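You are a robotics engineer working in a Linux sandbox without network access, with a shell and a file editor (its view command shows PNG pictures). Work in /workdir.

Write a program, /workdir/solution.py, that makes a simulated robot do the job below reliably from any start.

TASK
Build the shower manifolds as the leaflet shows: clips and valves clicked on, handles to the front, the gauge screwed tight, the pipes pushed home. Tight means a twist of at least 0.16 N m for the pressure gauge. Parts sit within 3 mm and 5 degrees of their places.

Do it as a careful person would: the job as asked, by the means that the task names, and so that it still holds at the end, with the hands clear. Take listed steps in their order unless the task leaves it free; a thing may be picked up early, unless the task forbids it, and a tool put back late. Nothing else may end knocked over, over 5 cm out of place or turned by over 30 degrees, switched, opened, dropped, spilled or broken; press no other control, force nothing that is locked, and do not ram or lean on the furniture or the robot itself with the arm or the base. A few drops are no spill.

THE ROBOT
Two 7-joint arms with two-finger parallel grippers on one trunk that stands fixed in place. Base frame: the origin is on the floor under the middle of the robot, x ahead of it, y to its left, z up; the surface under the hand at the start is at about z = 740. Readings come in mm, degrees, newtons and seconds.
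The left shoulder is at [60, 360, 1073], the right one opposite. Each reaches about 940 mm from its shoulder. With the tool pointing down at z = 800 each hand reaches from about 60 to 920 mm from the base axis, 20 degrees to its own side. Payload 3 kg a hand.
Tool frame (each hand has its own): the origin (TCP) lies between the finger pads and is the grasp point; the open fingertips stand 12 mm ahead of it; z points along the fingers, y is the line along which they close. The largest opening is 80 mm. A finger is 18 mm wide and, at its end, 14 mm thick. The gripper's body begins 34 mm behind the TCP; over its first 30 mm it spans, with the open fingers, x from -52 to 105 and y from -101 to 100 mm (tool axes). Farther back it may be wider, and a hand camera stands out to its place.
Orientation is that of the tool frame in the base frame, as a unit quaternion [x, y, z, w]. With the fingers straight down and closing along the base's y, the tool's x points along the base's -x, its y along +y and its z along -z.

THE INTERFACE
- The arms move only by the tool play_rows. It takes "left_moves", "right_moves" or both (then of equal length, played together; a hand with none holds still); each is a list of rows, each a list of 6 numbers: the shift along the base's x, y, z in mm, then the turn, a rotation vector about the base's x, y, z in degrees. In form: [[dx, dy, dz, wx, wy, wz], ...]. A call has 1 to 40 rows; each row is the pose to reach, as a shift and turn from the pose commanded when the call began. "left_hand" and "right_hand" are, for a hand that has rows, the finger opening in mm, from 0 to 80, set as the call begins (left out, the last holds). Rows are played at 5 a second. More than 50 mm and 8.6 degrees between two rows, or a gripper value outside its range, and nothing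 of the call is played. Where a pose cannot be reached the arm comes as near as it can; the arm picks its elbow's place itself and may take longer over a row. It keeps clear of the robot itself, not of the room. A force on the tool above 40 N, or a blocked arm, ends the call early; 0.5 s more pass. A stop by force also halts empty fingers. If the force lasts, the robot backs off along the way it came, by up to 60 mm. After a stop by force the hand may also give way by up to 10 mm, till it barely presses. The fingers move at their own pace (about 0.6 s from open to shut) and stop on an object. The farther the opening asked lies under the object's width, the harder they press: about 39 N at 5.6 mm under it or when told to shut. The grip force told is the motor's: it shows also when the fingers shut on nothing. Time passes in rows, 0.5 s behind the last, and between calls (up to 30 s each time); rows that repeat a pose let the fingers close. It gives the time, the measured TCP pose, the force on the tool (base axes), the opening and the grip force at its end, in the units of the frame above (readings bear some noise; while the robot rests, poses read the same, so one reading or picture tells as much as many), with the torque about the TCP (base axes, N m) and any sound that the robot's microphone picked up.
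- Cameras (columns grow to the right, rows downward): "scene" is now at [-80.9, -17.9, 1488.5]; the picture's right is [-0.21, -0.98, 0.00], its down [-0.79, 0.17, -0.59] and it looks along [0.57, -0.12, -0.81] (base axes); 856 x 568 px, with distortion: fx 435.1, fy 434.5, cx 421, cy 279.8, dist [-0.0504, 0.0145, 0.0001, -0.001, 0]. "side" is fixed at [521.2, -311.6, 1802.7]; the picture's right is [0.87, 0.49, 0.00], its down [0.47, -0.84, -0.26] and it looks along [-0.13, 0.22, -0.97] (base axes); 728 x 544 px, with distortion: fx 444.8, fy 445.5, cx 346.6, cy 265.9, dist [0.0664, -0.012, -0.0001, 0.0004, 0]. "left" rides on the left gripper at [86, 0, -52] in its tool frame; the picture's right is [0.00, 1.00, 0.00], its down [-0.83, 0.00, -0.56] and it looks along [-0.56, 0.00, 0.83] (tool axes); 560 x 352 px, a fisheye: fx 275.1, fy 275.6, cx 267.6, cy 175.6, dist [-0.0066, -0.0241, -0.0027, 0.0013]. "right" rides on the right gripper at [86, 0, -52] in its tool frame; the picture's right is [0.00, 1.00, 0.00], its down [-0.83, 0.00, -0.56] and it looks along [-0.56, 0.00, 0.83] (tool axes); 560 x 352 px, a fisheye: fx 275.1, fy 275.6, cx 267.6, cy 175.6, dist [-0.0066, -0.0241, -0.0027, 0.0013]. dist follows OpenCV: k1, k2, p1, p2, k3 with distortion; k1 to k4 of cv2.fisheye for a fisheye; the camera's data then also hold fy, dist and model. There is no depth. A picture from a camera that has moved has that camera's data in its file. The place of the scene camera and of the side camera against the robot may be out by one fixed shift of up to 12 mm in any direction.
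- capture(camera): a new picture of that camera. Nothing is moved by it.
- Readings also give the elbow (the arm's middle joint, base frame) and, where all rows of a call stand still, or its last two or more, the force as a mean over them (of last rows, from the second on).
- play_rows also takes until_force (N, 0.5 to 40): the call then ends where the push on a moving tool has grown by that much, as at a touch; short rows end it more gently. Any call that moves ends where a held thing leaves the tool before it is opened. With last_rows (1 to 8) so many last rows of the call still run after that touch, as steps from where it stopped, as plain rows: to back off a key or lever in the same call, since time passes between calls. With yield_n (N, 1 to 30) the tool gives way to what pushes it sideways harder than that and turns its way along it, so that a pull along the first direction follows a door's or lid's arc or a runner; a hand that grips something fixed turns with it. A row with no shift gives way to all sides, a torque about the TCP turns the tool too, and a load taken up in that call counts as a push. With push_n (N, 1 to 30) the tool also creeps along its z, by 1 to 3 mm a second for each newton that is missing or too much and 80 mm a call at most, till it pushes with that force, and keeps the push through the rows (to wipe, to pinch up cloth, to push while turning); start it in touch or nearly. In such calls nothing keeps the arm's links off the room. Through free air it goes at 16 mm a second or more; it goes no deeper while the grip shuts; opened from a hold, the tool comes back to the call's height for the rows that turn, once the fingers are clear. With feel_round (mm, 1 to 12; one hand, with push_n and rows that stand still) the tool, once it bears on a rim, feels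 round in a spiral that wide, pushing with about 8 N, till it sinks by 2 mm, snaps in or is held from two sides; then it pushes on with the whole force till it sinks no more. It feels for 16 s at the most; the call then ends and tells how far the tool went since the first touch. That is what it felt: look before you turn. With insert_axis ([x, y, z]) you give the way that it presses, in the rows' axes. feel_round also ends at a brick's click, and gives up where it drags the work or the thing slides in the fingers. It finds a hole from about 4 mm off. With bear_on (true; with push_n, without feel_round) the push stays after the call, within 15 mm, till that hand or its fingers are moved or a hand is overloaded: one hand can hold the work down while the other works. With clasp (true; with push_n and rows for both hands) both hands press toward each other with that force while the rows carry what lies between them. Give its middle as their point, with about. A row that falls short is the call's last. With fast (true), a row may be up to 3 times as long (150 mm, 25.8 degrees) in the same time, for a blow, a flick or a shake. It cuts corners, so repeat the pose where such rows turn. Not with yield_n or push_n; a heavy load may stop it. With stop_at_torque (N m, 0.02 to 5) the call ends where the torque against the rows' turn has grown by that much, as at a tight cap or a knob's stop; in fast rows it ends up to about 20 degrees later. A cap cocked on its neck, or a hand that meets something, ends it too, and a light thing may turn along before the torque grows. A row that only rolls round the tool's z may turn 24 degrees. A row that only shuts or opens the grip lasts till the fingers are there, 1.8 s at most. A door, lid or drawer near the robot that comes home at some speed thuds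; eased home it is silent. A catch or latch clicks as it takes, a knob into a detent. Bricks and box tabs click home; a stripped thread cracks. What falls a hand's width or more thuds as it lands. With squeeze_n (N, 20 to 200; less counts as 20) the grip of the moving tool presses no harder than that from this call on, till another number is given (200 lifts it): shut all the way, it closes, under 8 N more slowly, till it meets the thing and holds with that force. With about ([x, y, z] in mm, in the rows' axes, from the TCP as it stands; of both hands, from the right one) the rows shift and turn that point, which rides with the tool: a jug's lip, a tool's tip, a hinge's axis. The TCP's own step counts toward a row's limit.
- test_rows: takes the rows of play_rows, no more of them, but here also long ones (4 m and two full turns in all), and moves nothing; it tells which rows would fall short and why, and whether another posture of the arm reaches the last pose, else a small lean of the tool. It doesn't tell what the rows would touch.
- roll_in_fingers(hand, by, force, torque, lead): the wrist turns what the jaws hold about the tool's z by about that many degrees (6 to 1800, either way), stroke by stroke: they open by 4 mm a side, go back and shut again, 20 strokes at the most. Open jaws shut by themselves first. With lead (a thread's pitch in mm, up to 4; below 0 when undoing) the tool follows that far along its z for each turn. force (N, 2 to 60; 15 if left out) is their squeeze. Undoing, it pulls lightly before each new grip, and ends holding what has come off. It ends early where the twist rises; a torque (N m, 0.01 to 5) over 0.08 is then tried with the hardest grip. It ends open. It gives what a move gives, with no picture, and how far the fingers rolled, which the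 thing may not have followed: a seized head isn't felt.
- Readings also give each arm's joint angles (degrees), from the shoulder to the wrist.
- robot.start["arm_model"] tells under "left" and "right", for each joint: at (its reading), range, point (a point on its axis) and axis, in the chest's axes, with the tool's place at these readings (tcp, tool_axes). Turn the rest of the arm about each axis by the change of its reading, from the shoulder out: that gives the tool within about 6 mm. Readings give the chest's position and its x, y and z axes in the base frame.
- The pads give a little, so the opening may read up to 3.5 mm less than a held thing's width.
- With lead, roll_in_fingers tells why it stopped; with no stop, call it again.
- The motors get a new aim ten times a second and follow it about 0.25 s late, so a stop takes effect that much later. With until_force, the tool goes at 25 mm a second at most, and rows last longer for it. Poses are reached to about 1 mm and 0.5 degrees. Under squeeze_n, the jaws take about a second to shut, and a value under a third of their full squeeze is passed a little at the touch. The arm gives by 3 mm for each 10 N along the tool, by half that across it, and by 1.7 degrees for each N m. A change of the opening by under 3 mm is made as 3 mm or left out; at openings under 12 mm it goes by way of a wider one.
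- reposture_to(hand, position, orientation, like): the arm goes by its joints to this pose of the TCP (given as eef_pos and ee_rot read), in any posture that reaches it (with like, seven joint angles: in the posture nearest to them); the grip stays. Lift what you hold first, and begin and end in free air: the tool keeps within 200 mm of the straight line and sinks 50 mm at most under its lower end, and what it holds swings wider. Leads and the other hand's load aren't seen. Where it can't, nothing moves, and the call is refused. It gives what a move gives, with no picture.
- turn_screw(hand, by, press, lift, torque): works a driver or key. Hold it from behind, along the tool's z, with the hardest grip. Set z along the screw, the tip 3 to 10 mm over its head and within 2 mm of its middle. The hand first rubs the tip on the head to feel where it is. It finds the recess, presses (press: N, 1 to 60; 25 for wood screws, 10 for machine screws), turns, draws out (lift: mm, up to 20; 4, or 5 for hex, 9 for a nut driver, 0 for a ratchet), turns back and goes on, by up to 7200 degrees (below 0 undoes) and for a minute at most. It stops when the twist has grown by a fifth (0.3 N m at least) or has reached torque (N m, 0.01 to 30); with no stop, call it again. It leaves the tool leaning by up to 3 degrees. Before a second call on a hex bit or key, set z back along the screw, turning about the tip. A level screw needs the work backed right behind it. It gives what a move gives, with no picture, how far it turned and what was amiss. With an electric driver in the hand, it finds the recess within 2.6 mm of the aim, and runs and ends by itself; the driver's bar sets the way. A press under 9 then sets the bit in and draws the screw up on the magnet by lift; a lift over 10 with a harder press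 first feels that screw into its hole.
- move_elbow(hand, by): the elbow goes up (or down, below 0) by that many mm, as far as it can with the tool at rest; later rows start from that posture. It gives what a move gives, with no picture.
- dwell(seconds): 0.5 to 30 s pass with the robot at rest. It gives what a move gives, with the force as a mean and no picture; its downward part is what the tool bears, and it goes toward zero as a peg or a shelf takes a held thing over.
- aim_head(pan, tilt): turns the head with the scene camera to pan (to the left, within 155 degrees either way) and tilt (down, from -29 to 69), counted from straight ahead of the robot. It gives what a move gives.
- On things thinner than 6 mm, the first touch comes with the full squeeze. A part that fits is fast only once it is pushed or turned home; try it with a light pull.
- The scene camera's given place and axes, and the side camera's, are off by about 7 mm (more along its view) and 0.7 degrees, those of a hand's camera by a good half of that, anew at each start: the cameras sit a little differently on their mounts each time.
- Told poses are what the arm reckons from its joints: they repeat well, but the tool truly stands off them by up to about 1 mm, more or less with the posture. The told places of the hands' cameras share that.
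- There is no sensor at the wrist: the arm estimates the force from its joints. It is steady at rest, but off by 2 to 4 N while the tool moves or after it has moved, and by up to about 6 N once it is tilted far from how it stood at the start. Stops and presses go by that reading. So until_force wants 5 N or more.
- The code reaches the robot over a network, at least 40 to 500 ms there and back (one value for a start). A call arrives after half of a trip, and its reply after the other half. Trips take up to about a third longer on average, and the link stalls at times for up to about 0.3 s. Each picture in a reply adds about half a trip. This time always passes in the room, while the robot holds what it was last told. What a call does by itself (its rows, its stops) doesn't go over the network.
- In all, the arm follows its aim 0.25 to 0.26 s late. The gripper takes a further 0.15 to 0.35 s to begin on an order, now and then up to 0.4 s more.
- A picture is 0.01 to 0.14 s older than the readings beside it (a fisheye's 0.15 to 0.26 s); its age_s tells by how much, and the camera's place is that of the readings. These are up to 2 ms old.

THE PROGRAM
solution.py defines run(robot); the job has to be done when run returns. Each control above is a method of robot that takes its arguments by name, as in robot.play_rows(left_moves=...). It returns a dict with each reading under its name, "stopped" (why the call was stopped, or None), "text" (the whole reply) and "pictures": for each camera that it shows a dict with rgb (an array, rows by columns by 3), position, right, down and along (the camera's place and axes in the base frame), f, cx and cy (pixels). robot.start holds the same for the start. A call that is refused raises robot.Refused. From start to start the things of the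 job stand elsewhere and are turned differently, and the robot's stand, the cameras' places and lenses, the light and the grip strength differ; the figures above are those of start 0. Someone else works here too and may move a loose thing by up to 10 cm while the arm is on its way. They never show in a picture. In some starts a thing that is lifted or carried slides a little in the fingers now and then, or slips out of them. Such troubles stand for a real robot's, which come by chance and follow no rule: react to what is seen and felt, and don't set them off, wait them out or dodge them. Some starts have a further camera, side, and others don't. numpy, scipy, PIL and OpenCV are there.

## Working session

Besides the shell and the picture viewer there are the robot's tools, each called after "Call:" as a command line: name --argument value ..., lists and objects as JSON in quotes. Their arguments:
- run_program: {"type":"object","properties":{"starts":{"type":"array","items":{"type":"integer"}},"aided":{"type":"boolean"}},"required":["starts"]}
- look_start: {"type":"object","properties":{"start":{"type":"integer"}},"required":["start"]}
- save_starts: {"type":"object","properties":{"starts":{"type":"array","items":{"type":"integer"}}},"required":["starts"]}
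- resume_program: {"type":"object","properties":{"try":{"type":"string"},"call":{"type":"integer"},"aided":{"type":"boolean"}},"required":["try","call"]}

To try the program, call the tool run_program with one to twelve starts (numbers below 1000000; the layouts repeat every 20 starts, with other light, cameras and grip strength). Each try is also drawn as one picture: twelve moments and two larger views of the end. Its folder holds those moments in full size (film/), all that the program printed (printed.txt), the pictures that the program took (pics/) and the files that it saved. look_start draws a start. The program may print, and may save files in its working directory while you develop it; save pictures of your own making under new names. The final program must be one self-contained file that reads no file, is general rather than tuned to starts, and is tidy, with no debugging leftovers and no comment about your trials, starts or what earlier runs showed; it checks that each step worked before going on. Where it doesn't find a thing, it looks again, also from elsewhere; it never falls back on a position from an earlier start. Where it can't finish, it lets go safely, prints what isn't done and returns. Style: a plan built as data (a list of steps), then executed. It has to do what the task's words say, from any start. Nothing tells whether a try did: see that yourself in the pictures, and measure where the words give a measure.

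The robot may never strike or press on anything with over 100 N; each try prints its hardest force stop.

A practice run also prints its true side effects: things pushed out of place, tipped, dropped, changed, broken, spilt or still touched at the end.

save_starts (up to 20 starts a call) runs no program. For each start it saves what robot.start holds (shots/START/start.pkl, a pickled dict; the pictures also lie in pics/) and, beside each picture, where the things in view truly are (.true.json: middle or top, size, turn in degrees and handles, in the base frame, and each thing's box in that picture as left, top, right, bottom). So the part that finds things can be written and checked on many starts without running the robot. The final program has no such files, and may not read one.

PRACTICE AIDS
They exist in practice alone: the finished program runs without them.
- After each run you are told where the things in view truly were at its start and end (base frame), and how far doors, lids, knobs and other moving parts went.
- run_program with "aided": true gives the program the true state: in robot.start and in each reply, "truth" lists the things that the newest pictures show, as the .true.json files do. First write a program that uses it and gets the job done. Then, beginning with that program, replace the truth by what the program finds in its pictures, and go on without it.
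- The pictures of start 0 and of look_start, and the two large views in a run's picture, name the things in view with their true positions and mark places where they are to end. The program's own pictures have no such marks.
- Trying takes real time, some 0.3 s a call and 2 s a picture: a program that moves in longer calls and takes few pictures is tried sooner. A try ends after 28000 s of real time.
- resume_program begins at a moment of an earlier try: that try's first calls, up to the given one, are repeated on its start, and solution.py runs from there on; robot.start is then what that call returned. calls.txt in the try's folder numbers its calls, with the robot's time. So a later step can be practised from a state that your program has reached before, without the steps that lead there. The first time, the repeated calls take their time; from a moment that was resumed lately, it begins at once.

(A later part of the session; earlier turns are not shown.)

```bash
cd /workdir && cat src/c_vision.py src/e_find.py
```

```text
# ---------------------------------------------------------------- pictures

class View:
    """A picture with its camera's pose (x right, y down, z along)."""

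    def __init__(self, picture, mount=None):
        self.picture = picture
        self.rgb = np.asarray(picture["rgb"], np.float32)
        self.fisheye = picture.get("model") == "fisheye"
        self.focal = vec(picture["f"], picture.get("fy", picture["f"]))
        self.centre = vec(picture["cx"], picture["cy"])
        self.k = np.concatenate([np.asarray(picture.get("dist", []), float), np.zeros(5)])
        axes = np.array([picture["right"], picture["down"], picture["along"]], float).T
        self.told = Pose(picture["position"], Rotation.from_matrix(axes).as_matrix())
        self.pose = self.told if mount is None else self.told @ mount
        self.tool, self.blockers, self.maps = None, [], {}

    def _bend(self, s):
        k = self.k
        if self.fisheye:
            return 1 + s * (k[0] + s * (k[1] + s * (k[2] + s * k[3])))
        return 1 + s * (k[0] + s * (k[1] + s * k[4]))

    def project(self, points, pose=None):
        c = (pose or self.pose).inv()(points)
        r = np.hypot(c[..., 0], c[..., 1]) + 1e-9
        a = np.minimum(np.arctan2(r, c[..., 2]), 1.35 if self.fisheye else 1.0)
        a = a if self.fisheye else np.tan(a)
        return self.centre + self.focal * c[..., :2] * (a * self._bend(a * a) / r)[..., None]

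    def rays(self, pixels):
        q = (np.asarray(pixels, float) - self.centre) / self.focal
        r = np.linalg.norm(q, axis=-1) + 1e-9
        a = r
        for _ in range(8):
            a = r / self._bend(np.minimum(a * a, 2.0))
        a = a if self.fisheye else np.arctan(a)
        return np.concatenate([q * (np.sin(a) / r)[..., None], np.cos(a)[..., None]], -1) @ self.pose.R.T

    def inside(self, pixels, margin=4):
        size = vec(self.rgb.shape[1], self.rgb.shape[0])
        ok = ((pixels > margin) & (pixels < size - 1 - margin)).all(-1)
        if self.fisheye:
            ok &= np.linalg.norm((pixels - self.centre) / self.focal, axis=-1) < 0.93
        return ok

    def sample(self, pixels, image=None):
        image = self.rgb if image is None else image
        flat = np.asarray(pixels, np.float32).reshape(-1, 2)
        grid = np.resize(flat, (len(flat) // 1000 + 1, 1000, 2))
        out = cv2.remap(image, grid, None, cv2.INTER_LINEAR, borderMode=cv2.BORDER_REPLICATE)
        return out.reshape((-1,) + image.shape[2:])[:len(flat)].reshape(pixels.shape[:-1] + image.shape[2:])


def likeness(colour, rgb):
    """Grows by about one from the usual surroundings to a thing of this colour."""
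    r, g, b = rgb[..., 0], rgb[..., 1], rgb[..., 2]
    if colour == "red":
        return np.clip(((r - g - np.maximum(g - b, 0)) / (r + g + 12) - 0.12) / 0.2, 0, 1)
    if colour == "blue":
        return np.clip((b - r) / (b + r + 12), -0.05, 0.32) / 0.16
    if colour == "copper":
        return (r - g) / (r + g + 12) / 0.13
    if colour == "brass":
        return (r + g - 2 * b) / (r + g + 2 * b + 24) / 0.25
    if colour in ("white", "grey"):
        return np.log(b + 10) / 0.4
    return -np.log(r + g + b + 30) / 0.45


def shade(rgb):
    """Brightness and warmth, in units of what tells a pale face from its surroundings."""
    return np.log(rgb + 15) @ np.float32([[1.33, 5], [1.33, 0], [1.33, -5]])


def contrast(inner, inside, outside):
    """How clearly pairs of samples show borders of these colours, from 0 to 1. A pale face may be lighter or darker."""
    step = np.zeros(inside.shape[:-1])
    for colour in set(inner):
        a, b = inside[inner == colour], outside[inner == colour]
        if colour == "pale":
            step[inner == colour] = np.linalg.norm(shade(a) - shade(b), axis=-1)
        else:
            step[inner == colour] = likeness(colour, a) - likeness(colour, b)
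    return np.clip(step, 0, 1)


RANK = {"hole": 9, "red": 8, "blue": 8, "black": 7, "pale": 6, "white": 6, "copper": 5, "grey": 3, "brass": 2}
# Points on borders: the solid, the place on it and in the room, the pixel, the outward normal, the colour inside.
Borders = namedtuple("Borders", "index u points pixels normal inner")


def outline(view, solids, others, pose, step=3.5):
    """The borders of the solids' colours and pale faces that show to a camera at the pose."""
    parts = []
    for i, s in enumerate(solids):
        if s.colour in RANK:
            u, tangent = s.edges(pose.t, step * np.linalg.norm(s.pose.t - pose.t) / view.focal[0])
            parts.append((np.full(len(u), i), u, s.pose(u * s.half), tangent))
    index, u, points, tangent = (np.concatenate(column) for column in zip(*parts))
    pixels = view.project(points, pose)
    along = view.project(points + 0.2 * tangent, pose) - pixels
    normal = unit(along)[:, ::-1] * vec(1, -1)
    offsets = vec(-2.2, -0.25, 0.25, 2.2)
    rays = view.rays(pixels[:, None] + offsets[:, None] * normal[:, None]) @ view.pose.R @ pose.R.T
    everything = solids + others
    depth, hit = (a.reshape(-1, 4) for a in cast(everything, pose.t, rays.reshape(-1, 3)))
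    colours = np.array([s.colour for s in everything] + [""])[hit]
    rank = np.array([RANK.get(s.colour, 0.0) for s in everything] + [0.0])[hit]
    for i in np.unique(hit[colours == "pale"]):
        faces = everything[i].normals(pose.t + rays[hit == i] * depth[hit == i][:, None])
        rank[hit == i] += (faces @ vec(0.05, 0.11, 0.5)).round(3)
    same = (colours[:, :-1] == colours[:, 1:]) & (rank[:, :-1] == rank[:, 1:])
    flip = rank[:, 2] > rank[:, 1]
    normal[flip] *= -1
    inner = np.where(flip, colours[:, 2], colours[:, 1])
    distance = np.linalg.norm(points - pose.t, axis=1)
    keep = view.inside(pixels) & ~same[:, 1] & (colours != "unseen").all(1)
    keep &= np.where(inner == "pale", np.where(flip, same[:, 2], same[:, 0]), same[:, 0] & same[:, 2])
    keep &= ((hit[:, 1] == index) | (hit[:, 2] == index)) & (depth[:, 1:3].min(1) > distance - 4)
    keep &= ~((hit >= len(solids)) & (depth < distance[:, None] - 4)).any(1)
    inner = np.where((inner == "white") & (colours == "grey").any(1), "pale", inner)
    return Borders(*(column[keep] for column in (index, u, points, pixels, normal, inner)))


def find_borders(view, pixels, normal, inner, span):
    """How far along each normal the border truly lies, and how clearly it shows."""
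    t = np.arange(-span - 2.5, span + 2.51, 0.5)
    line = pixels[:, None] + t[:, None] * normal[:, None]
    side = normal[:, None, ::-1] * vec(1, -1)
    profile = (view.sample(line - side) + view.sample(line) + view.sample(line + side)) / 3
    step = contrast(inner, profile[:, 2:-8], profile[:, 8:-2])
    slope = np.linalg.norm(profile[:, 4:-6] - profile[:, 6:-4], axis=2)
    best = np.argmax(step * np.sqrt(slope) * np.exp(-0.5 * (t[5:-5] / span) ** 2), 1)
    rows = np.arange(len(pixels))
    window = profile[rows[:, None], best[:, None] + np.arange(11)]
    change = window[:, :3].mean(1) - window[:, -3:].mean(1)
    fall = np.maximum(((window[:, :-1] - window[:, 1:]) * unit(change)[:, None]).sum(2), 0)
    fall = np.maximum(fall - 0.3 * fall.max(1, keepdims=True), 0)
    offset = t[5:-5][best] + fall @ (np.arange(10) * 0.5 - 2.25) / (fall.sum(1) + 1e-6)
    return offset, np.clip(step[rows, best] * 2 - 0.3, 0, 1) * np.clip(np.linalg.norm(change, axis=1) / 25, 0, 1)


def fit(model, sigma, views, others=(), spans=(8, 5, 3, 2, 2), bloom=0.0, start=None):
    """Fits parameters x (near zero, by sigma) so that the borders of model(x) meet those in the views.

    model(x) gives for each view the camera's pose and the solids; bloom is by how many pixels blur may swell or shrink them.
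    Returns x, the share of the borders that were met, and their number.
    """
    sigma = np.asarray(sigma, float)
    free = np.flatnonzero(sigma > 0)
    x, share, count = np.zeros(len(sigma)) if start is None else np.array(start), 0.0, 0
    for span in spans:
        marks = []
        for view, (pose, solids) in zip(views, model(x)):
            index, u, points, pixels, normal, inner = outline(view, solids, list(others) + view.blockers, pose)
            offset, weight = find_borders(view, pixels, normal, inner, span) if len(u) else (u[:, 0], u[:, 0])
            slack = np.maximum(1.1, 0.55 * view.focal[0] / np.linalg.norm(points - pose.t, axis=1))
            marks.append((index, u, pixels + offset[:, None] * normal, normal, weight, slack))
        weight, slack = (np.concatenate([mark[k] for mark in marks]) for k in (4, 5))
        if len(weight) < 8:
            return x, 0.0, 0

        def misses(y):
            out = []
            for view, (pose, solids), (index, u, target, normal, *_) in zip(views, model(y), marks):
                axes = np.array([s.pose.R * s.half for s in solids])[index]
                points = np.einsum("nij,nj->ni", axes, u) + np.array([s.pose.t for s in solids])[index]
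                out.append(((view.project(points, pose) - target) * normal).sum(1))
            return np.concatenate(out)

        first = misses(x)
        J = np.stack([(misses(x + 0.02 * np.eye(len(x))[k]) - first) / 0.02 for k in free], 1)
        J, firmness = np.column_stack([J, np.ones(len(J))]), np.append(sigma[free], bloom + 1e-3) ** -2
        r = first
        for scale in np.geomspace(span, max(0.6, span / 5), 6):
            w = weight / (1 + (r / scale) ** 2) ** 2 / 1.08
            H = J.T @ (J * w[:, None]) + np.diag(firmness)
            dx = -np.linalg.solve(H, J.T @ (w * first) + np.append(x[free], 0) * firmness)
            r = first + J @ dx
        x[free] += dx[:-1]
        share, count = float(np.mean((np.abs(r) < slack) & (weight > 0.25))), len(r)
    return x, share, count


# ---------------------------------------------------------------- finding things

class Part:
    def __init__(self, kind, colour, pose, score=0.0):
        self.kind, self.colour, self.pose, self.score = kind, colour, pose, score
        self.shape = SOLIDS[kind](colour)
        self.sort, self.step, self.confirmed, self.examined = (kind, colour), None, False, False

    @property
    def solids(self):
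        return placed(self.shape, self.pose)

    @property
    def points(self):
        return self.pose(POINTS[self.kind])

    @property
    def middle(self):
        return self.pose(MIDDLE[self.kind])

    @property
    def lying(self):
        return abs(self.pose.R[2, 2]) < 0.7

    def __str__(self):
        return f"{self.colour} {self.kind}" if self.kind in ("manifold", "valve", "pipe") else self.kind


MIDDLE = {"manifold": (0, 0, 12), "clip": (0, 0, 18), "gauge": (0, 0, 30), "valve": (0, 0, 32), "pipe": (0, 0, 45)}


def ring(radius, z, n=8):
    return [(radius * np.cos(a), radius * np.sin(a), z) for a in np.arange(n) * 2 * np.pi / n]


# Points of a part that show its colour, and points next to them that do not.
PROBES = {
    "manifold": ([(x, 0, 14) for x in (-152, -138, -124)] + [(x, y, 22) for x in (-27.5, 27.5) for y in (-7, 7)],
                 [(x, 0, 22) for x in (-170, -100, -70, 0, 60)]),
    "dial": (ring(16, 45.8), ring(26, 45.8)),
    "case": (ring(19, 32), [(0, 0, 3)] + ring(34, 36, 4)),
    "standing valve": (ring(10.3, 63.8, 12) + [(x, 0, z) for x in (-20, -24) for z in (47, 42, 36)], ring(17, 63.8)),
    "lying valve": ([p for z in (4, 15, 49, 60) for p in ring(8, z, 4)] + [(-23, 0, z) for z in (20, 26, 32, 38, 44)],
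                    [(5, 0, 32), (0, 0, 32), (0, 0, -10), (0, 0, 74)]),
    "pipe": ([(0, 0, z) for z in range(4, 90, 9)], ring(14, 84, 4)),
}


def lattice(xs, ys, zs):
    return [(x, y, z) for x in xs for y in ys for z in zs]


# A clip has no colour to tell it by: points on the edges of its upper faces, in two sets with the direction across them.
LEGS, SIDES = (-25.9, -21.2, 21.2, 25.9), (-7.3, 7.3)
EDGE_PROBES = {
    "standing clip": ((lattice((-20, -10, 0, 10, 20), SIDES, [29.7]), EY), (lattice((-25.3, 25.3), (-3, 3), [29.7]), EX)),
    "lying clip": ((lattice((-16, -5, 5, 16), [7.3], (23.8, 29.7)), EZ), (lattice(LEGS, [7.3], (5, 12, 19)), EX)),
    "upturned clip": ((lattice((-12, 0, 12), SIDES, [23.8]), EY), (lattice(LEGS, (-3, 3), [0.3]), EX)),
    "clip on end": ((lattice([-25.9], SIDES, (5, 15, 25)), EY), (lattice([-25.9], (-3, 3), (0.3, 29.7)), EZ)),
}


def rest(kind, rotation):
    """The part turned by the rotation vector, its lowest point at height 0 and its middle over the origin."""
    R = turn(rotation[0]) @ turn(rotation[1]) if len(rotation) == 2 else turn(rotation)
    depth = max(-s.pose.t[2] + (np.hypot(*s.pose.R[2, :2]) * s.half[0] + abs(s.pose.R[2, 2]) * s.half[2] if s.round
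                                else np.abs(s.pose.R[2]) @ s.half) for s in placed(SOLIDS[kind]("red"), Pose(R=R)))
    middle = R @ MIDDLE[kind]
    return Pose((-middle[0], -middle[1], depth), R)


# The ways a part can rest: its pose, the turn about the vertical after which it looks the same, its probes.
RESTS = {
    "manifold": [(rest("manifold", (a, 0, 0)), 360, "manifold") for a in (0, 90, -90)],
    "clip": [(rest("clip", w), period, probes)
             for w, period, probes in (((0, 0, 0), 180, "standing clip"), ((90, 0, 0), 360, "lying clip"),
                                       ((180, 0, 0), 180, "upturned clip"), ((0, 90, 0), 360, "clip on end"))],
    "gauge": [(rest("gauge", (a, 0, 0)), period, probes)
              for a, period, probes in ((0, 0, "dial"), (180, 0, "case"), (90, 360, "case"), (61, 360, "dial"))],
    "valve": [(rest("valve", (0, 0, 0)), 360, "standing valve"),
              (rest("valve", ((90, 0, 0), (0, 0, 18))), 360, "lying valve")],
    "pipe": [(rest("pipe", (0, 0, 0)), 0, "pipe"), (rest("pipe", (90, 0, 0)), 180, "pipe")],
}


def covered(view, solids):
    """The pixels that show these solids, or nothing of use."""
    height, width, _ = view.rgb.shape
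    grid = np.stack(np.meshgrid(np.arange(0, width, 2), np.arange(0, height, 2)), -1) + 0.5
    hit = cast(solids, view.pose.t, view.rays(grid).reshape(-1, 3))[1].reshape(grid.shape[:2]) >= 0
    return np.kron(ndimage.binary_dilation(hit) | ~view.inside(grid, 1), np.ones((2, 2), bool))[:height, :width]


def colour_map(view, colour):
    """How much each pixel looks like the colour, from 0 to 1; NaN where the hand hides the room."""
    if colour not in view.maps:
        rgb = cv2.GaussianBlur(view.rgb, (0, 0), 0.7)
        r, g, b = rgb[..., 0], rgb[..., 1], rgb[..., 2]
        if colour in ("white", "black"):
            light = likeness(colour, rgb)
            out = np.clip(1.6 * cv2.morphologyEx(light, cv2.MORPH_TOPHAT, np.ones((61, 61))) - 0.4, 0, 1)
            out *= np.clip((rgb.min(2) / (rgb.max(2) + 1) - 0.58) / 0.14, 0, 1)
        elif colour == "blue":
            out = np.clip(likeness(colour, rgb) - 0.8, 0, 1)
        elif colour == "cloth":
            out = np.clip(((r - g) / (r + g + 12) - 0.18) / 0.06, 0, 1)
        else:
            out = likeness(colour, rgb)
        if "hidden" not in view.maps:
            view.maps["hidden"] = covered(view, view.blockers)
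        view.maps[colour] = np.where(view.maps["hidden"], np.nan, out).astype(np.float32)
    return view.maps[colour]


class Grid:
    """A patch of the room, seen from above in level slices, with the known solids left out."""

    def __init__(self, views, centre, half, cell=2.0, known=()):
        self.views, self.cell, self.slices, self.slopes = views, cell, {}, {}
        self.masks = [np.where(covered(view, [*known, *view.blockers]), np.nan, 0).astype(np.float32) for view in views]
        axes = [c + np.arange(-h, h, cell) for c, h in zip(centre, half)]
        self.xy = np.stack(np.meshgrid(*axes, indexing="ij"), -1)

    def level_cut(self, images, z):
        points = np.dstack([self.xy, np.full(self.xy.shape[:2], z)])
        return [view.sample(view.project(points), image) for view, image in zip(self.views, images)]

    def seen(self, feature, z):
        """How much a feature shows at this height in each view: a colour, or an edge across a heading."""
        if isinstance(feature, str):
            return np.array(self.level_cut([colour_map(v, feature) + m for v, m in zip(self.views, self.masks)], z))
        if z not in self.slopes:
            cuts = self.level_cut([shade(v.rgb) + m[..., None] for v, m in zip(self.views, self.masks)], z)
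            self.slopes[z] = [np.array([cv2.Sobel(cut, -1, j, 1 - j) / 4 for cut in cuts]) for j in (0, 1)]
        (gx, gy), c, s = self.slopes[z], float(np.cos(np.radians(feature))), float(np.sin(np.radians(feature)))
        across, along = c * gx + s * gy, c * gy - s * gx
        return np.clip(np.hypot(across[..., 0], across[..., 1]) - np.hypot(along[..., 0], along[..., 1]), 0, 1)

    def agreed(self, feature, z):
        """The feature at this height as far as the views agree on it."""
        key = (feature, round(z / 3))
        if key not in self.slices:
            seen = self.seen(feature, 3.0 * key[1])
            count = (~np.isnan(seen)).sum(0)
            mean = np.nansum(seen, 0) / np.maximum(count, 1)
            least = np.nan_to_num(np.fmin.reduce(seen, 0))
            self.slices[key] = ((mean + least) / 2 * np.where(count < min(2, len(seen)), 0.8, 1)).astype(np.float32)
        return self.slices[key]

    def match(self, feature, points):
        """For each place of the origin, the mean of the feature at the points."""
        total = np.zeros(self.xy.shape[:2], np.float32)
        n, m = total.shape
        for x, y, z in points:
            i, j = round(x / self.cell), round(y / self.cell)
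            if abs(i) < n and abs(j) < m:
                total[max(0, -i):n - max(0, i), max(0, -j):m - max(0, j)] += \
                    self.agreed(feature, z)[max(0, i):n + min(0, i), max(0, j):m + min(0, j)]
        return total / len(points)

    def probe(self, probes, colour, pose):
        """For each place of the origin, how well the probes tell of a part at this pose."""
        if probes in EDGE_PROBES:
            a, b = (self.match(round(heading(pose.R @ across) / 18) % 10 * 18, pose(points))
                    for points, across in EDGE_PROBES[probes])
            return np.sqrt(a * b)
        shown, (on, off) = "white" if probes == "dial" else colour, PROBES[probes]
        return self.match(shown, pose(on)) - 0.6 * self.match(shown, pose(off))


def guesses(grid, kind, colour, floors, limit):
    """Likely poses of such parts, the best first. floors: for each height, where in the grid they may rest on it."""
    found = []
    for resting, period, probes in RESTS[kind]:
        best = np.zeros(grid.xy.shape[:2], np.float32)
        choice, poses = np.zeros(best.shape, int), []
        for z, where in floors:
            for yaw in np.arange(0, period or 1, 3 if kind == "manifold" else 9):
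                poses.append(level((0, 0, z), yaw) @ resting)
                score = where * grid.probe(probes, colour, poses[-1])
                choice[score > best] = len(poses) - 1
                best = np.maximum(best, score)
        peaks = np.argwhere((best > 0.33) & (best == ndimage.maximum_filter(best, 9)))
        last = []
        for i, j in sorted(peaks.tolist(), key=lambda p: -best[p[0], p[1]]):
            if len(last) < limit and all(np.hypot(i - a, j - b) > 5 for a, b in last):
                last.append((i, j))
                found.append((best[i, j], poses[choice[i, j]].shifted(vec(*grid.xy[i, j], 0))))
    return sorted(found, key=lambda f: -f[0])


def refine(part, views, others, shift=4.0, lift=2.0, lean=1.0, spin=6.0, reach=7):
    """The part's pose that best meets the views, and the share of its borders that show there; reach is in pixels."""
    centre = Pose(part.middle)
    local = centre.inv() @ part.pose

    def moved(x):
        return centre.nudged(x) @ local @ level((0, 0, 0), x[6])

    def model(x):
        solids = placed(part.shape, moved(x))
        return [(v.pose, solids) for v in views]

    near, found = [s for s in others if s.distance(centre.t) < 220], []
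    sigma = (shift, shift, lift, lean, lean, spin, 5.0 if part.kind == "valve" and part.lying else 0)
    for spans in ((reach, reach / 2 + 1, 3, 2), (3, 3, 2, 2))[:1 + (part.kind == "clip")]:
        x, share, count = fit(model, sigma, views, near, spans)
        found.append((moved(x), share * min(1.0, count / 40)))
    return max(found, key=lambda pair: pair[1])


def is_gone(part, views, others):
    """Whether the views have a clear sight of the part's place and do not show it there."""
    if sum(len(outline(v, part.solids, others + v.blockers, v.pose).u) for v in views) < 50:
        return False
    return refine(part, views, others)[1] < 0.4


def find_handle(valve, views, others):
    """The valve's pose, turned about its axis if the views show its handle clearly better elsewhere."""
    points = surface_points(valve.shape[-1:], 4.0)
    body = valve.solids[:3] + [s for s in others if s.colour == valve.colour and s.distance(valve.middle) < 220]

    def shown(yaw):
        total, handle = 0.0 if yaw else 10.0, (valve.pose @ level((0, 0, 0), yaw))(points)
        for view in views:
            rays = unit(handle - view.pose.t)
            clear = cast(body, view.pose.t, rays)[1] < 0
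            clear &= cast(near, view.pose.t, rays)[0] > np.linalg.norm(handle - view.pose.t, axis=1)
            if clear.any():
                total += np.nansum(view.sample(view.project(handle[clear]), colour_map(view, valve.colour)) - 0.45)
        return total

    near = [s for s in others if s.colour != "hand" and s.distance(valve.middle) < 120]
    return valve.pose @ level((0, 0, 0), max(range(0, 360, 10), key=shown))


def locate(part, views, others, **freedom):
    """Like refine, but a valve's handle is looked for all round it."""
    pose, share = refine(part, views, others, **freedom)
    if part.kind == "valve":
        turned = Part(part.kind, part.colour, pose)
        turned.pose = find_handle(turned, views, others)
        if turned.pose.gap(pose)[1] > 1:
            return max((pose, share), refine(turned, views, others, **freedom), key=lambda pair: pair[1])
    return pose, share


def tell_ends(valve, views, others):
    """The valve's pose, turned end for end if the views show its waist nearer to the other end."""
    centre = Pose(valve.middle)
    local = centre.inv() @ valve.pose

    def model(x):
        solids = placed(valve_solids(valve.colour, 32 + x[6]), centre.nudged(x) @ local)
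        return [(v.pose, solids) for v in views]

    x = fit(model, (1.5, 1.5, 1, 1, 1, 1.5, 1.5), views, others, (4, 3, 2, 2))[0]
    log("  waist", round(x[6], 2))  #DEV
    return centre.nudged(x) @ local @ (END_FOR_END if x[6] > 0 else Pose())


def settle(part, views, others):
    """Fits a part that rests on something: level if that meets the views, else leaning."""
    part.pose, share = locate(part, views, others, lift=0.6, lean=0.5)
    if share < 0.85:
        leaning, better = refine(part, views, others, lift=3.0, lean=6.0)
        if better > share + 0.06:
            part.pose, share = leaning, better - 0.03
    return share


def detect(views, centre, half, wanted, bench, least):
    """The parts of the wanted sorts, {(kind, colour): number}, that the views show in a patch of the room."""
    others = bench.solids()
    grid = Grid(views, centre, half, known=others)
    heights = bench.floor(np.dstack([grid.xy, grid.xy[..., 0]])).round(1)
    floors = [(z, ndimage.maximum_filter(heights == z, 15)) for z in np.unique(heights)]
    rails = [(bench.table + TRAY_HEIGHT + RAIL, 1.0)]
    candidates = [(match, Part(kind, colour, pose)) for (kind, colour), number in wanted.items() for match, pose
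                  in guesses(grid, kind, colour, floors + rails * (kind == "manifold"), number + 2)[:2 * number + 4]]
    found = []
    for needed in (0.75, (0.75 + least) / 2, least):
        def fits_in(part):
            taken = [s for p in found for s in p.solids] + [s for s in others if s.colour in RANK]
            return (sum(p.sort == part.sort for p in found) < wanted[part.sort] and clearance(part.points, taken) > -3
                    and clearance(np.array([s.pose.t for s in part.solids]), taken) > 0)

        for match, part in sorted(candidates, key=lambda c: -c[0]):
            if part not in found and fits_in(part):
                part.score = settle(part, views, others + [s for p in found for s in p.solids])
                part.match = match  #DEV
                if part.score > 0.85 and match > 0.55 and fits_in(part):
                    found.append(part)
        for _, part in sorted(candidates, key=lambda c: -c[1].score - 0.3 * c[0]):
            if part not in found and part.score > needed and fits_in(part):
                found.append(part)
        candidates = [c for c in candidates if c[1].score > 0.25]
    return found
```

```bash
cd /workdir && cat dev/hooks.py && ls /tmp/stub | head -50 && grep -n -A40 "TWIST" dev/stub.py | head -60
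```

```text
import pickle as _pk, time as _tm
np.set_printoptions(precision=1,suppress=True,linewidth=200)
_LOG=open('log.txt','w'); _N=[0]
def log(*a): print(*a,file=_LOG,flush=True)
def note_move(a,opt):
    r=a.reply
    extra=[l for l in r['text'].split('\n') if l and not l.startswith(('left_','right_','clock','chest','head','left joints','right joints','stopped in'))]
    log(f"  [{r['clock']:.1f}] {a.side[0].upper()} at {a.pose.t} ypr {rotvec(a.pose.R@DOWN.T)} err {a.reading.t-a.aim.t} F {a.force} T {[round(float(t),2) for t in a.torque]} op {a.opening} g {r[a.side+'_gripper_force']} q {a.joints.round().astype(int)} {opt or ''} {(r['stopped'] or '').replace('; the commanded pose now lies on the row','#').split('#')[0].replace('the force on the tool changed by as much as was asked','FORCE')} {extra or ''}")
def note_view(a,v):
    _N[0]+=1; v.name=f'p{_N[0]:03d}'
    p=dict(v.picture); p['tcp']=a.reading.t; p['R']=a.reading.R; p['open']=a.opening; p['truth']=a.truth; p['mount']=(a.mount.t,a.mount.R); p['side']=a.side
    p['rgb']=None; p['png']=cv2.imencode('.png',v.picture['rgb'])[1]
    _pk.dump(p,open(v.name+'.pkl','wb')); log(f"  [{a.reply['clock']:.1f}] {a.side[0].upper()} picture {v.name} off {v.tool.t-a.goal.t} bias {a.bias}")
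class _Count:
    def __init__(s,r,n=0): s.r=r; s.n=n; s.start=r.start; s.Refused=r.Refused
    def __getattr__(s,k):
        f=getattr(s.r,k)
        def g(*a,**kw):
            s.n+=1; return f(*a,**kw)
        return g
def _freeze(o,memo):
    if isinstance(o,_Count): return ('R',)
    if type(o).__name__=='Step': return ('S',o.name)
    if type(o).__name__ in globals() and hasattr(o,'__dict__') and globals()[type(o).__name__] is type(o):
        if id(o) in memo: return ('M',id(o))
        memo[id(o)]=o
        return ('O',id(o),type(o).__name__,{k:_freeze(v,memo) for k,v in o.__dict__.items() if k not in('reply','views','truth')})
    if isinstance(o,list): return ('L',[_freeze(v,memo) for v in o])
    if isinstance(o,tuple): return ('T',[_freeze(v,memo) for v in o])
    if isinstance(o,dict): return ('D',[(_freeze(k,memo),_freeze(v,memo)) for k,v in o.items()])
    return ('V',o)
def _thaw(f,memo,robot):
    t=f[0]
    if t=='R': return robot
    if t=='S': return next(s for s in PLAN if s.name==f[1])
    if t=='M': return memo[f[1]]
    if t=='O':
        o=memo[f[1]]=object.__new__(globals()[f[2]])
        for k,v in f[3].items(): o.__dict__[k]=_thaw(v,memo,robot)
        return o
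    if t=='L': return [_thaw(v,memo,robot) for v in f[1]]
    if t=='T': return tuple(_thaw(v,memo,robot) for v in f[1])
    if t=='D': return {_thaw(k,memo,robot):_thaw(v,memo,robot) for k,v in f[1]}
    return f[1]
def checkpoint(crew,name):
    import zlib
    n=crew.robot.n; log(f'== checkpoint {name} call {n} picture {_N[0]} real {_tm.time()-_T0:.0f} cpu {_tm.process_time():.0f}')
    open(f'ck_{name}.bin','wb').write(zlib.compress(_pk.dumps((n,_N[0],_freeze(crew,{})))))
_RESUME=None; _T0=_tm.time(); _CK=[0]; _STOP=None
def resumed(robot):
    if not _RESUME: return None
    import zlib,base64
    n,_N[0],f=_pk.loads(zlib.decompress(base64.b64decode(_RESUME))); robot.n=n
    crew=_thaw(f,{},robot)
    for a in crew.arms.values():
        a.reply={'clock':0}
        if f'{a.side}_eef_pos' in robot.start: a.read(robot.start)
    return crew
def dev_start(robot):
    robot=_Count(robot); return resumed(robot) or Crew(robot)
class _Halt(BaseException): pass
def dev_step(crew,step):
    if _STOP and step.name==_STOP: crew.done|={s.name for s in PLAN}; step.action=lambda *a:None
    _CK[0]+=1; checkpoint(crew,f"{_CK[0]}"); log('##',step.name)
0_0
0_2
10_0
10_1
10_2
11_0
11_2
12_0
12_1
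12_2
13_0
13_2
14_0
14_2
15_0
15_2
16_0
16_2
17_0
17_2
18_0
18_2
19_0
19_2
1_0
1_2
2_0
2_2
3_0
3_2
4_0
4_2
5_0
5_2
6_0
6_2
7_0
7_2
8_0
8_2
9_0
9_2
130:                    if st.name==os.environ.get('TWIST') and not hasattr(s,'tw'): s.tw=1; v=s.b.mounted[st.base]; v.pose=v.pose@level((0,0,0),-6)
131-                else: s.fall(part,0)
132-        if not s.held[k] and w<s.op[k]:
133-            for part in s.b.loose:
134-                P=s.pose[k].inv()(part.points); P=P[(abs(P[:,0])<9)&(P[:,2]>-7)&(P[:,2]<10)&(abs(P[:,1])<s.op[k]/2+1)]
135-                if len(P) and np.ptp(P[:,1])>w:
136-                    part.pose=part.pose.shifted(-s.pose[k].R[:,1]*(P[:,1].min()+P[:,1].max())/2); s.held[k]=[part,s.pose[k].inv()@part.pose]; s.op[k]=np.ptp(P[:,1])-.4; return
137-        if not s.held[k]: s.op[k]=w
138-    def play_rows(s,**kw):
139-        k,P=s.rows(kw); s.clock+=1.1; force=kw.get('until_force') or kw.get('push_n') or 40; o='left' if k=='right' else 'right'
140-        if k+'_hand' in kw: s.grip(k,kw[k+'_hand'])
141-        if 'feel_round' in kw:
142-            st,off=s.seat_of(s.held[k][0],s.held[k][0].pose)
143-            if st and np.hypot(*off.t[:2])<4: s.put(k,s.pose[k].shifted(-s.b.seat(st).R@vec(*off.t[:2],0))); P=[s.pose[k].shifted(-z*EZ) for z in range(1,30)]
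144-        if TR and not s.held[k] and len(P)>5 and s.clock>110 and rng.random()<TR*.04:
145-            c=[p for p in s.b.loose if p not in s.b.mounted.values() and p.kind!='manifold' and not(s.held[o] and s.held[o][0] is p)]
146-            if c:
147-                part=min(c,key=lambda p:np.linalg.norm(p.middle-P[-1].t))
148-                for _ in range(50):
149-                    pose=part.pose.nudged(vec(*rng.uniform(-70,70,2),0,0,0,rng.uniform(-30,30))); Q=pose(POINTS[part.kind])
150-                    if np.ptp(s.b.floor(Q))==0 and clearance(Q,s.b.solids(part)+s.fixed[2:15]+s.fixed[-2:],5)>4: part.pose=pose; s.fall(part,0); log('!! MOVED',part,part.middle); print('MOVED',part); break
151-        last=s.pose[k]
152-        for p in P:
153-            d,a=p.gap(last); assert d<=50 and (a<=8.6 or (a<=24 and d<1)),(d,a); s.clock+=.2
154-            q=s.kin[k].solve(p,1.0)
155-            if q is None: log('!! SHORT'); return s.reply()
156-            s.q[k]=q; m=int(d/(.4 if force<40 else 14))+1
157-            for i in range(1,m+1):
158-                pi=last.nudged(np.concatenate([p.t-last.t,rotvec(p.R@last.R.T)])*i/m)
159-                if s.blocked(k,pi,force): return s.reply('force' if 'push_n' not in kw else None)
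160-                s.put(k,pi)
161-            if d>.5 or a>.5: s.collide(k)
162-            last=p
163-            if TR and s.held[k] and not s.held[o] and d>20:
164-                u=rng.random()
165-                if u<TR*.006: x=vec(rng.normal()*2,0,rng.uniform(1,5),0,rng.normal()*5,0); s.held[k][1]=Pose().nudged(x)@s.held[k][1]; log('!! SLID',x); print('SLID',s.held[k][0])
166-                elif u<TR*.009: part=s.held[k][0]; s.held[k]=None; s.op[k]=0; s.fall(part,40); log('!! DROPPED',part,part.middle,part.pose.R[2]); print('DROPPED',part,part.pose.R[2]); return s.reply('left the tool')
167-        return s.reply()
168-    def roll_in_fingers(s,hand,**kw):
169-        s.grip(hand,0); part=s.held[hand][0]; st,off=s.seat_of(part,part.pose); dz=min(off.t[2],4); s.put(hand,s.pose[hand].shifted(-dz*EZ)); s.grip(hand,74); s.clock+=10+15*dz
170-        return s.reply('the twist rose' if dz<4 else None,**{'fingers rolled':dz*240})
```

```bash
cd /workdir && ls -lt /tmp/stub | head -3; sed -n 85,131p dev/stub.py | cut -c1-260; grep -n "sits blue valve 2" /tmp/stub/9_0/log.txt | head -20
```

```text
total 168
drwxr-xr-x 2 agent agent 4096 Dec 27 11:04 9_0
drwxr-xr-x 2 agent agent 4096 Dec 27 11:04 0_0
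            part,g=s.held[k][:2]; pose=p@g
            if pose.t[2]>=part.pose.t[2]: return False
            st,off=s.seat_of(part,pose)
            if st:
                h=off.t[2]; e=abs(off.t[1]) if part.kind=='manifold' else np.hypot(*off.t[:2]); m=JOINTS[part.kind].mouth
                if h<m and s.seat_of(part,part.pose)[1] is not None and s.seat_of(part,part.pose)[1].t[2]>=m and e>.9: return True
                need={'valve':20 if h<5 else 8 if h<13 else 0,'clip':15 if h<1.3 else 0,'gauge':99 if h<7 else 0}.get(part.kind,0)
                if part.kind=='valve' and pose.R[2,2]<0: need=0
                if need>force or h<-.3: return True
                if need>=15 and part not in s.snapped: s.snapped.add(part); s.heard=True
                return False
            P=pose(POINTS[part.kind]); return (P[:,2]-s.b.floor(P)).min()<0
        if s.op[k]<3:
            for part in s.b.mounted.values():
                top=part.pose((0,0,POINTS[part.kind][:,2].max())); tip=p((0,0,12))
                if np.hypot(*(top-tip)[:2])<8 and tip[2]<top[2] and part.kind!='manifold' and top[2]-tip[2]<6:
                    st,off=s.seat_of(part,part.pose)
                    if force>=20 and part not in s.snapped: part.pose=part.pose.shifted(-off.t[2]*EZ); s.snapped.add(part); s.heard=True
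                    return True
        return False
    def collide(s,k):
        o='left' if k=='right' else 'right'; mine=s.held[k] and s.held[k][0]
        hand=outfit(s.pose[k],s.op[k]); things=[(str(p),p.points) for p in s.b.loose if p is not mine and np.linalg.norm(p.middle-s.pose[k].t)<330]+[('fixed',s.b.obstacles(*s.b.loose))]
        if np.linalg.norm(s.pose[o].t-s.pose[k].t)<300: things.append(('hand',surface_points(outfit(s.pose[o],s.op[o]),8)))
        free=mine and not s.seat_of(mine,mine.pose)[0]
        for name,P in things:
            gap=Space(s.b,P).room(hand,2)
            if free and name!='hand': gap=min(gap,clearance(P,mine.solids,2)+3)
            if gap<-.7 and not(s.op[k]<3 and gap>-5) and (name,s.calls) not in s.hits: s.hits.add((name,s.calls)); log('!! COLLISION',k,name,round(gap,1),s.pose[k].t); print('COLLISION',k,name,round(gap,1))
    def fall(s,part,scatter):
        if scatter:
            for _ in range(200):
                r=RESTS[part.kind][0 if part.kind=='manifold' else rng.integers(len(RESTS[part.kind])) if part.kind in('clip','gauge') else 1][0]@(END_FOR_END if part.kind=='valve' and rng.random()<.5 else Pose())
                xy=part.middle+rng.normal(size=3)*scatter*(1+_/50); z=float(s.b.floor(xy)); pose=level((*xy[:2],z),rng.uniform(0,360))@r; P=pose(POINTS[part.kind])
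                if s.b.floor(P).max()<=z and clearance(P,s.b.solids(part)+s.fixed[2:15]+s.fixed[-2:],5)>3: part.pose=pose; return
        P=part.points; part.pose=part.pose.shifted(-(P[:,2]-s.b.floor(P)).min()*EZ)
    def grip(s,k,w):
        o='left' if k=='right' else 'right'
        if s.held[k] and w>s.op[k]:
            part=s.held[k][0]; s.held[k]=None
            if not(s.held[o] and s.held[o][0] is part):
                st,off=s.seat_of(part,part.pose)
                if st and off.t[2]<JOINTS[part.kind].mouth-1:
                    z=0 if part in s.snapped or part.kind in('manifold','pipe') else 1.3 if part.kind=='clip' else off.t[2]
                    part.pose=s.b.seat(st)@level((off.t[0]*(part.kind=='manifold'),0,z),heading(off.R[:,0])*(part.kind=='valve')); s.b.mounted[st.name]=part
                    if st.name==os.environ.get('TWIST') and not hasattr(s,'tw'): s.tw=1; v=s.b.mounted[st.base]; v.pose=v.pose@level((0,0,0),-6)
                else: s.fall(part,0)
287:  sits blue valve 2 1.0 [-0. -0.  0.] [-0.  -0.  -0.2]
371:  sits blue valve 2 1.0 [ 0.1 -0.  -0. ] [-0.1 -0.1  0.1]
510:  sits blue valve 2 1.0 [ 0.  -0.   0.1] [-0.  -0.  -5.8]
512:  sits blue valve 2 1.0 [ 0.  -0.   0.1] [-0.  -0.  -5.8]
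516:  sits blue valve 2 0.99 [ 0.1  0.1 -0.1] [-0.  -0.1 -5.8]
532:  sits blue valve 2 0.93 [ 0.1  0.1 -0. ] [-0.1 -0.1 -5.9]
537:  sits blue valve 2 0.99 [ 0.1  0.1 -0.1] [-0.  -0.1 -5.9]
546:  sits blue valve 2 1.0 [-0.  -0.1 -0.1] [-0.   0.  -0.2]
```

```bash
cd /workdir && sed -n 505,560p /tmp/stub/9_0/log.txt | sed -E 's/ T \[[^]]*\]//; s/ q \[[^]]*\]//; s/ +/ /g' | cut -c1-170; echo; grep -n "sits blue valve 2" /tmp/stub/0_0/log.txt
```

```text
 base 1.0 253 [ 0. -0. -0. -0.]
 sits red valve 2 1.0 [ 0. -0. 0.2] [ 0. -0.1 0.2]
 base 0.99 172 [ 0. 0. -0. -0.]
 sits blue valve 1 0.99 [0.1 0. 0.1] [ 0. -0.1 -0.2]
 base 0.99 172 [-0. 0. -0. -0.]
 sits blue valve 2 1.0 [ 0. -0. 0.1] [-0. -0. -5.8]
 base 0.99 172 [-0. 0. -0. -0.]
 sits blue valve 2 1.0 [ 0. -0. 0.1] [-0. -0. -5.8]
 [672.4] R at [406.6 -15.7 991.1] ypr [ 0. 10. -0.] err [-0.4 -0.2 -0. ] F [0. 0. 0.] op 80.0 g 0 {'right_hand': 80.0} 
 [676.2] R at [435.9 -21.4 936.6] ypr [-6.1 8.7 69.8] err [0.1 0.1 0.3] F [0. 0. 0.] op 80.0 g 0 {'right_hand': 80.0} 
 base 0.99 149 [-0.1 0. -0. 0. ]
 sits blue valve 2 0.99 [ 0.1 0.1 -0.1] [-0. -0.1 -5.8]
 [680.6] R at [ 462.7 -485.5 990.3] ypr [0. 0. 0.] err [-0.3 -0.1 0.3] F [0. 0. 0.] op 80.0 g 0 
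 [684.7] L at [438.4 -15.4 946.6] ypr [ -0. 0. -30.2] err [0.4 0. 0. ] F [0. 0. 0.] op 28.5 g 0 {'left_hand': 28.5} 
 pick blue pipe 1.0 [-0. 0.1 -0. ] [-0. -0. 0.] hold [ 0. 0. 78.] [ 46.6 173.9 -0. ] 0
 [687.5] L at [437.9 -15.5 908.4] ypr [ -0. -0. -30.2] err [-0.1 -0.1 -0.1] F [0. 0. 0.] op 28.5 g 0 {'until_force': 9} 
 [688.8] L at [438.2 -15.3 908.6] ypr [ -0. -0. -30.2] err [0.3 0. 0. ] F [0. 0. 0.] op 15.1 g 0 {'left_hand': 0.0} 
 [690.7] L at [438.2 -15.3 940.5] ypr [ -0. -0. -30.2] err [ 0.2 -0. -0. ] F [0. 0. 0.] op 15.1 g 0 
 [694.6] L at [435.5 226.1 862.1] ypr [ -0. -0. -30.] err [-0.2 -0. -0. ] F [0. 0. 0.] op 15.1 g 0 
 grip 1.0 [-0. 0. 0. -0. -0. -0. 0. 0.]
 loose 1.0 [-0. 0. 0. -0. -0. -0. 0. 0.]
 loose 1.0 [-0. 0. 0. -0. -0.1 -0. 0. 0. ]
 loose 1.0 [-0.3 0. 0. 0. 0.1 -0. 0. 0.1]
 [697.8] L at [435.9 226.2 830.1] ypr [ 0. 0. -30.] err [0.2 0.1 5. ] F [0. 0. 0.] op 15.1 g 0 {'until_force': 6} force 
 [699.1] L at [435.4 225.8 829.9] ypr [ 0. 0. -30.] err [-0.5 -0.3 -0.1] F [0. 0. 0.] op 28.5 g 0 {'left_hand': 28.5} 
 [701.0] L at [435.4 225.5 875. ] ypr [ 0. 0. -30.] err [ 0. -0.3 0. ] F [0. 0. 0.] op 28.5 g 0 
 base 0.99 150 [-0.1 0. -0. 0. ]
 sits blue valve 2 0.93 [ 0.1 0.1 -0. ] [-0.1 -0.1 -5.9]
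 [704.1] L at [463.1 454.9 990.3] ypr [0. 0. 0.] err [0.1 0.2 0.2] F [0. 0. 0.] op 28.5 g 0 
 [708.0] R at [407.1 -15.3 990.9] ypr [ 0. 10. 0.] err [ 0.1 0.1 -0.1] F [0. 0. 0.] op 80.0 g 0 {'right_hand': 80.0} 
 [711.8] R at [435.9 -21.2 936.5] ypr [-6.1 8.7 69.8] err [0.1 0.2 0.2] F [0. 0. 0.] op 80.0 g 0 {'right_hand': 80.0} 
 base 0.99 150 [-0.1 0. -0. 0. ]
 sits blue valve 2 0.99 [ 0.1 0.1 -0.1] [-0. -0.1 -5.9]
 [716.2] R at [ 463.2 -485.5 989.8] ypr [ 0. -0. 0.] err [ 0.2 -0.1 -0.2] F [0. 0. 0.] op 80.0 g 0 
 [720.5] L at [437.7 -15.2 877.9] ypr [ -0. 0. -50.9] err [-0.3 0.2 -0.1] F [0. 0. 0.] op 38.4 g 0 {'left_hand': 38.4} 
 [723.1] L at [438.1 -15.5 846.1] ypr [ -0. 0. -50.9] err [ 0.1 -0.1 0. ] F [0. 0. 0.] op 38.4 g 0 {'until_force': 9} 
 [724.4] L at [438. -15. 846.1] ypr [ -0. 0. -50.9] err [-0.1 0.5 0. ] F [0. 0. 0.] op 25.1 g 0 {'left_hand': 0.0} 
 [726.7] L at [438.3 -15.7 845.6] ypr [ -0. 0. -45.] err [ 0.3 -0.3 -0.4] F [0. 0. 0.] op 25.1 g 0 {'until_force': 18} 
 [728.0] L at [438.1 -15.5 846. ] ypr [ -0. 0. -45.] err [ 0.1 -0.1 -0.1] F [0. 0. 0.] op 38.4 g 0 {'left_hand': 38.4} 
 [729.7] L at [437.8 -15.6 878. ] ypr [ -0. 0. -45.] err [-0.3 -0.1 0.2] F [0. 0. 0.] op 38.4 g 0 
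 base 1.0 105 [ 0. 0.1 -0. 0. ]
 sits blue valve 2 1.0 [-0. -0.1 -0.1] [-0. 0. -0.2]
 base 0.99 172 [-0. 0. -0. -0.]
 sits blue valve 3 0.96 [0.1 0. 0.1] [ 0. -0.1 -0.1]
 base 0.99 159 [-0. -0.1 0. 0. ]
 sits red pipe 1 1.0 [0.1 0. 0.1] [-0. -0.1 -0. ]
 base 0.94 145 [-0. -0.1 0.1 0. ]
 sits red pipe 2 1.0 [ 0.1 -0.2 -0.2] [-0.2 -0. -0. ]
 base 0.92 166 [ 0. 0.1 0. -0. ]
 sits blue pipe 1 0.99 [-0.1 -0.2 -0.1] [-0.1 0.1 0. ]
 base 0.96 169 [ 0.1 0.1 0. -0. ]
 sits blue pipe 3 1.0 [-0.1 0. -0.1] [ 0. -0. 0.]
== checkpoint 21 call 394 picture 0 real 57 cpu 57
## blue pipe 2
 way mount blue pipe 1 left left [435.7 226.1 797.1] [438. -15.4 830.6] None
 [733.7] L at [435.4 226. 868.2] ypr [ 0. 0. -30.] err [-0.3 -0.1 0. ] F [0. 0. 0.] op 28.5 g 0 {'left_hand': 28.5} 

314:  sits blue valve 2 1.0 [0.1 0.  0. ] [ 0.  -0.1 -0. ]
361:  sits blue valve 2 1.0 [0.1 0.  0.1] [ 0.  -0.1  0.1]
501:  sits blue valve 2 0.99 [0.1 0.  0.1] [-0.  -0.1 -5.6]
503:  sits blue valve 2 0.99 [0.1 0.  0.1] [-0.  -0.1 -5.6]
507:  sits blue valve 2 1.0 [-0.   0.1 -0.1] [ 0.  -0.  -5.6]
523:  sits blue valve 2 0.93 [ 0.   0.1 -0.1] [-0.  -0.  -5.9]
528:  sits blue valve 2 1.0 [ 0.   0.1 -0. ] [ 0.1 -0.1 -5.8]
537:  sits blue valve 2 1.0 [-0. -0.  0.] [ 0.   0.  -4.6]
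542:  sits blue valve 2 1.0 [ 0.   0.1 -0.1] [ 0.1 -0.1 -4.5]
550:  sits blue valve 2 1.0 [ 0.   0.1 -0.1] [ 0.   0.  -2.3]
```

```bash
cd /workdir && sed -n 528,552p /tmp/stub/0_0/log.txt | sed -E 's/ T \[[^]]*\]//; s/ q \[[^]]*\]//; s/ +/ /g' | cut -c1-170
```

```text
 sits blue valve 2 1.0 [ 0. 0.1 -0. ] [ 0.1 -0.1 -5.8]
 [704.5] R at [ 430.4 -588.6 989.9] ypr [ 0. -0. 0.] err [ 0.4 0.2 -0.1] F [0. 0. 0.] op 80.0 g 0 
 [708.8] L at [ 404.8 -116.7 877.2] ypr [ -0. -0. -52.9] err [ 0.2 -0. -0.8] F [0. 0. 0.] op 38.4 g 0 {'left_hand': 38.4} 
 [711.4] L at [ 404.9 -116.8 845.9] ypr [ -0. -0. -52.9] err [ 0.3 -0.1 -0.2] F [0. 0. 0.] op 38.4 g 0 {'until_force': 9} 
 [712.7] L at [ 404.6 -116.4 846. ] ypr [ -0. -0. -52.9] err [ 0. 0.3 -0.1] F [0. 0. 0.] op 25.1 g 0 {'left_hand': 0.0} 
 [714.2] L at [ 404.6 -116.8 846.3] ypr [ -0. -0. -51.4] err [-0. -0.1 0.2] F [0. 0. 0.] op 25.1 g 0 {'until_force': 18} force 
 [715.5] L at [ 404.7 -116.8 845.9] ypr [ -0. -0. -51.4] err [ 0.1 0. -0.4] F [0. 0. 0.] op 38.4 g 0 {'left_hand': 38.4} 
 [717.2] L at [ 404.7 -116.7 877.8] ypr [ -0. -0. -51.4] err [ 0. 0.1 -0.1] F [0. 0. 0.] op 38.4 g 0 
 base 1.0 75 [ 0. -0. -0. 0.]
 sits blue valve 2 1.0 [-0. -0. 0.] [ 0. 0. -4.6]
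 [721.8] L at [430.1 351. 989.6] ypr [-0. -0. -0.] err [ 0.1 -0.3 -0.4] F [0. 0. 0.] op 38.4 g 0 
 [725.7] R at [ 373.7 -116.7 990.8] ypr [ 0. 10. 0.] err [ 0.1 -0. -0.2] F [0. 0. 0.] op 80.0 g 0 {'right_hand': 80.0} 
 [729.5] R at [ 402.5 -122.2 936.1] ypr [-6.1 8.7 69.8] err [ 0. 0.5 -0.2] F [0. 0. 0.] op 80.0 g 0 {'right_hand': 80.0} 
 base 0.99 151 [ 0. -0.1 0. 0. ]
 sits blue valve 2 1.0 [ 0. 0.1 -0.1] [ 0.1 -0.1 -4.5]
 [732.5] R at [ 404.9 -116.9 878.2] ypr [-0. 0. 38.5] err [ 0.3 -0.2 0.2] F [0. 0. 0.] op 38.4 g 0 {'right_hand': 38.4} 
 [735.1] R at [ 404.6 -116.5 845.8] ypr [-0. 0. 38.5] err [ 0. 0.2 -0.3] F [0. 0. 0.] op 38.4 g 0 {'until_force': 9} 
 [736.4] R at [ 404.8 -116.4 846.3] ypr [-0. 0. 38.5] err [0.2 0.3 0.3] F [0. 0. 0.] op 25.1 g 0 {'right_hand': 0.0} 
 [738.1] R at [ 404.6 -116.7 846.2] ypr [-0. 0. 40.7] err [-0.1 -0. 0.1] F [0. 0. 0.] op 25.1 g 0 {'until_force': 18} force 
 [739.4] R at [ 404.2 -116.5 846. ] ypr [-0. 0. 40.7] err [-0.4 0.2 -0.2] F [0. 0. 0.] op 38.4 g 0 {'right_hand': 38.4} 
 [741.1] R at [ 404.4 -116.8 878.2] ypr [-0. 0. 40.7] err [ 0.3 -0.3 0.3] F [0. 0. 0.] op 38.4 g 0 
 base 1.0 126 [-0. -0.1 -0. 0. ]
 sits blue valve 2 1.0 [ 0. 0.1 -0.1] [ 0. 0. -2.3]
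 base 0.99 161 [ 0. -0. -0.1 0. ]
 sits blue valve 3 0.97 [ 0.1 -0. 0.1] [-0.1 -0. 0.2]
```

```bash
cd /workdir && cat dev/e12.py; grep -A1 "checkpoint" runs/017_start47/log.txt | grep -v "^--" | paste - - | cut -c1-120; ls runs | tail -12
```

```text
def run(robot):
    crew=dev_start(robot); b=crew.bench
    pipe=b.mounted['red pipe 2']; valve=b.mounted['red valve 2']; arm=crew.arms['right']
    def show(tag):
        v=arm.look(); log('NOW',tag,[(t['centre'],t['yaw']) for t in arm.truth if ('valve' in t['name'] or 'pipe' in t['name']) and np.hypot(*(np.array(t['centre'])-valve.middle)[:2])<14])
    tool=Pose(pipe.pose((0,0,102)),facing(30))
    crew.travel(arm,tool.shifted(25*EZ),opening=0)
    arm.move(tool.shifted(-9*EZ),step=3,until_force=7); show('touch')
    for f in (20,30): arm.move(push_n=f,rest=20); show(f)
    arm.move(arm.goal.shifted(25*EZ),step=3); arm.aim=arm.reading
    arm.move(tool.shifted(-9*EZ),step=3,until_force=7); push(arm,38,5); show(38)
    arm.withdraw(45*EZ); show('end')
== checkpoint 1 call 0 picture 0 real 0 cpu 1	## survey
== checkpoint 2 call 61 picture 19 real 108 cpu 11	## hot manifold
== checkpoint 3 call 74 picture 22 real 138 cpu 12	## cold manifold
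== checkpoint 4 call 87 picture 25 real 170 cpu 13	## cold left clip
== checkpoint 5 call 113 picture 30 real 235 cpu 15	## hot left clip
== checkpoint 6 call 141 picture 35 real 301 cpu 18	## cold right clip
== checkpoint 7 call 181 picture 42 real 421 cpu 21	## hot right clip
== checkpoint 8 call 209 picture 47 real 473 cpu 22	## gauge
== checkpoint 9 call 228 picture 50 real 676 cpu 23	## red valve 1
== checkpoint 10 call 244 picture 53 real 732 cpu 24	## red valve 2
== checkpoint 11 call 264 picture 59 real 764 cpu 25	## red valve 2
== checkpoint 12 call 267 picture 60 real 769 cpu 25	## red valve 2
== checkpoint 13 call 295 picture 65 real 844 cpu 26	## blue valve 1
== checkpoint 14 call 311 picture 68 real 887 cpu 27	## blue valve 2
== checkpoint 15 call 325 picture 71 real 933 cpu 28	## blue valve 3
== checkpoint 16 call 360 picture 78 real 1054 cpu 30	## red pipe 1
== checkpoint 17 call 382 picture 83 real 1125 cpu 31	## red pipe 2
== checkpoint 18 call 398 picture 86 real 1260 cpu 31	## blue pipe 1
== checkpoint 19 call 412 picture 89 real 1310 cpu 32	## blue pipe 2
== checkpoint 20 call 426 picture 92 real 1362 cpu 32	## blue pipe 3
== checkpoint 21 call 442 picture 95 real 1425 cpu 32	## final check
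== checkpoint 22 call 451 picture 98 real 1445 cpu 37	## clearing the hands
015_start27
015_start32
015_start35
016_start3
017_start23
017_start25
017_start28
017_start47
018_start47
019_start47
020_start47
stub
```

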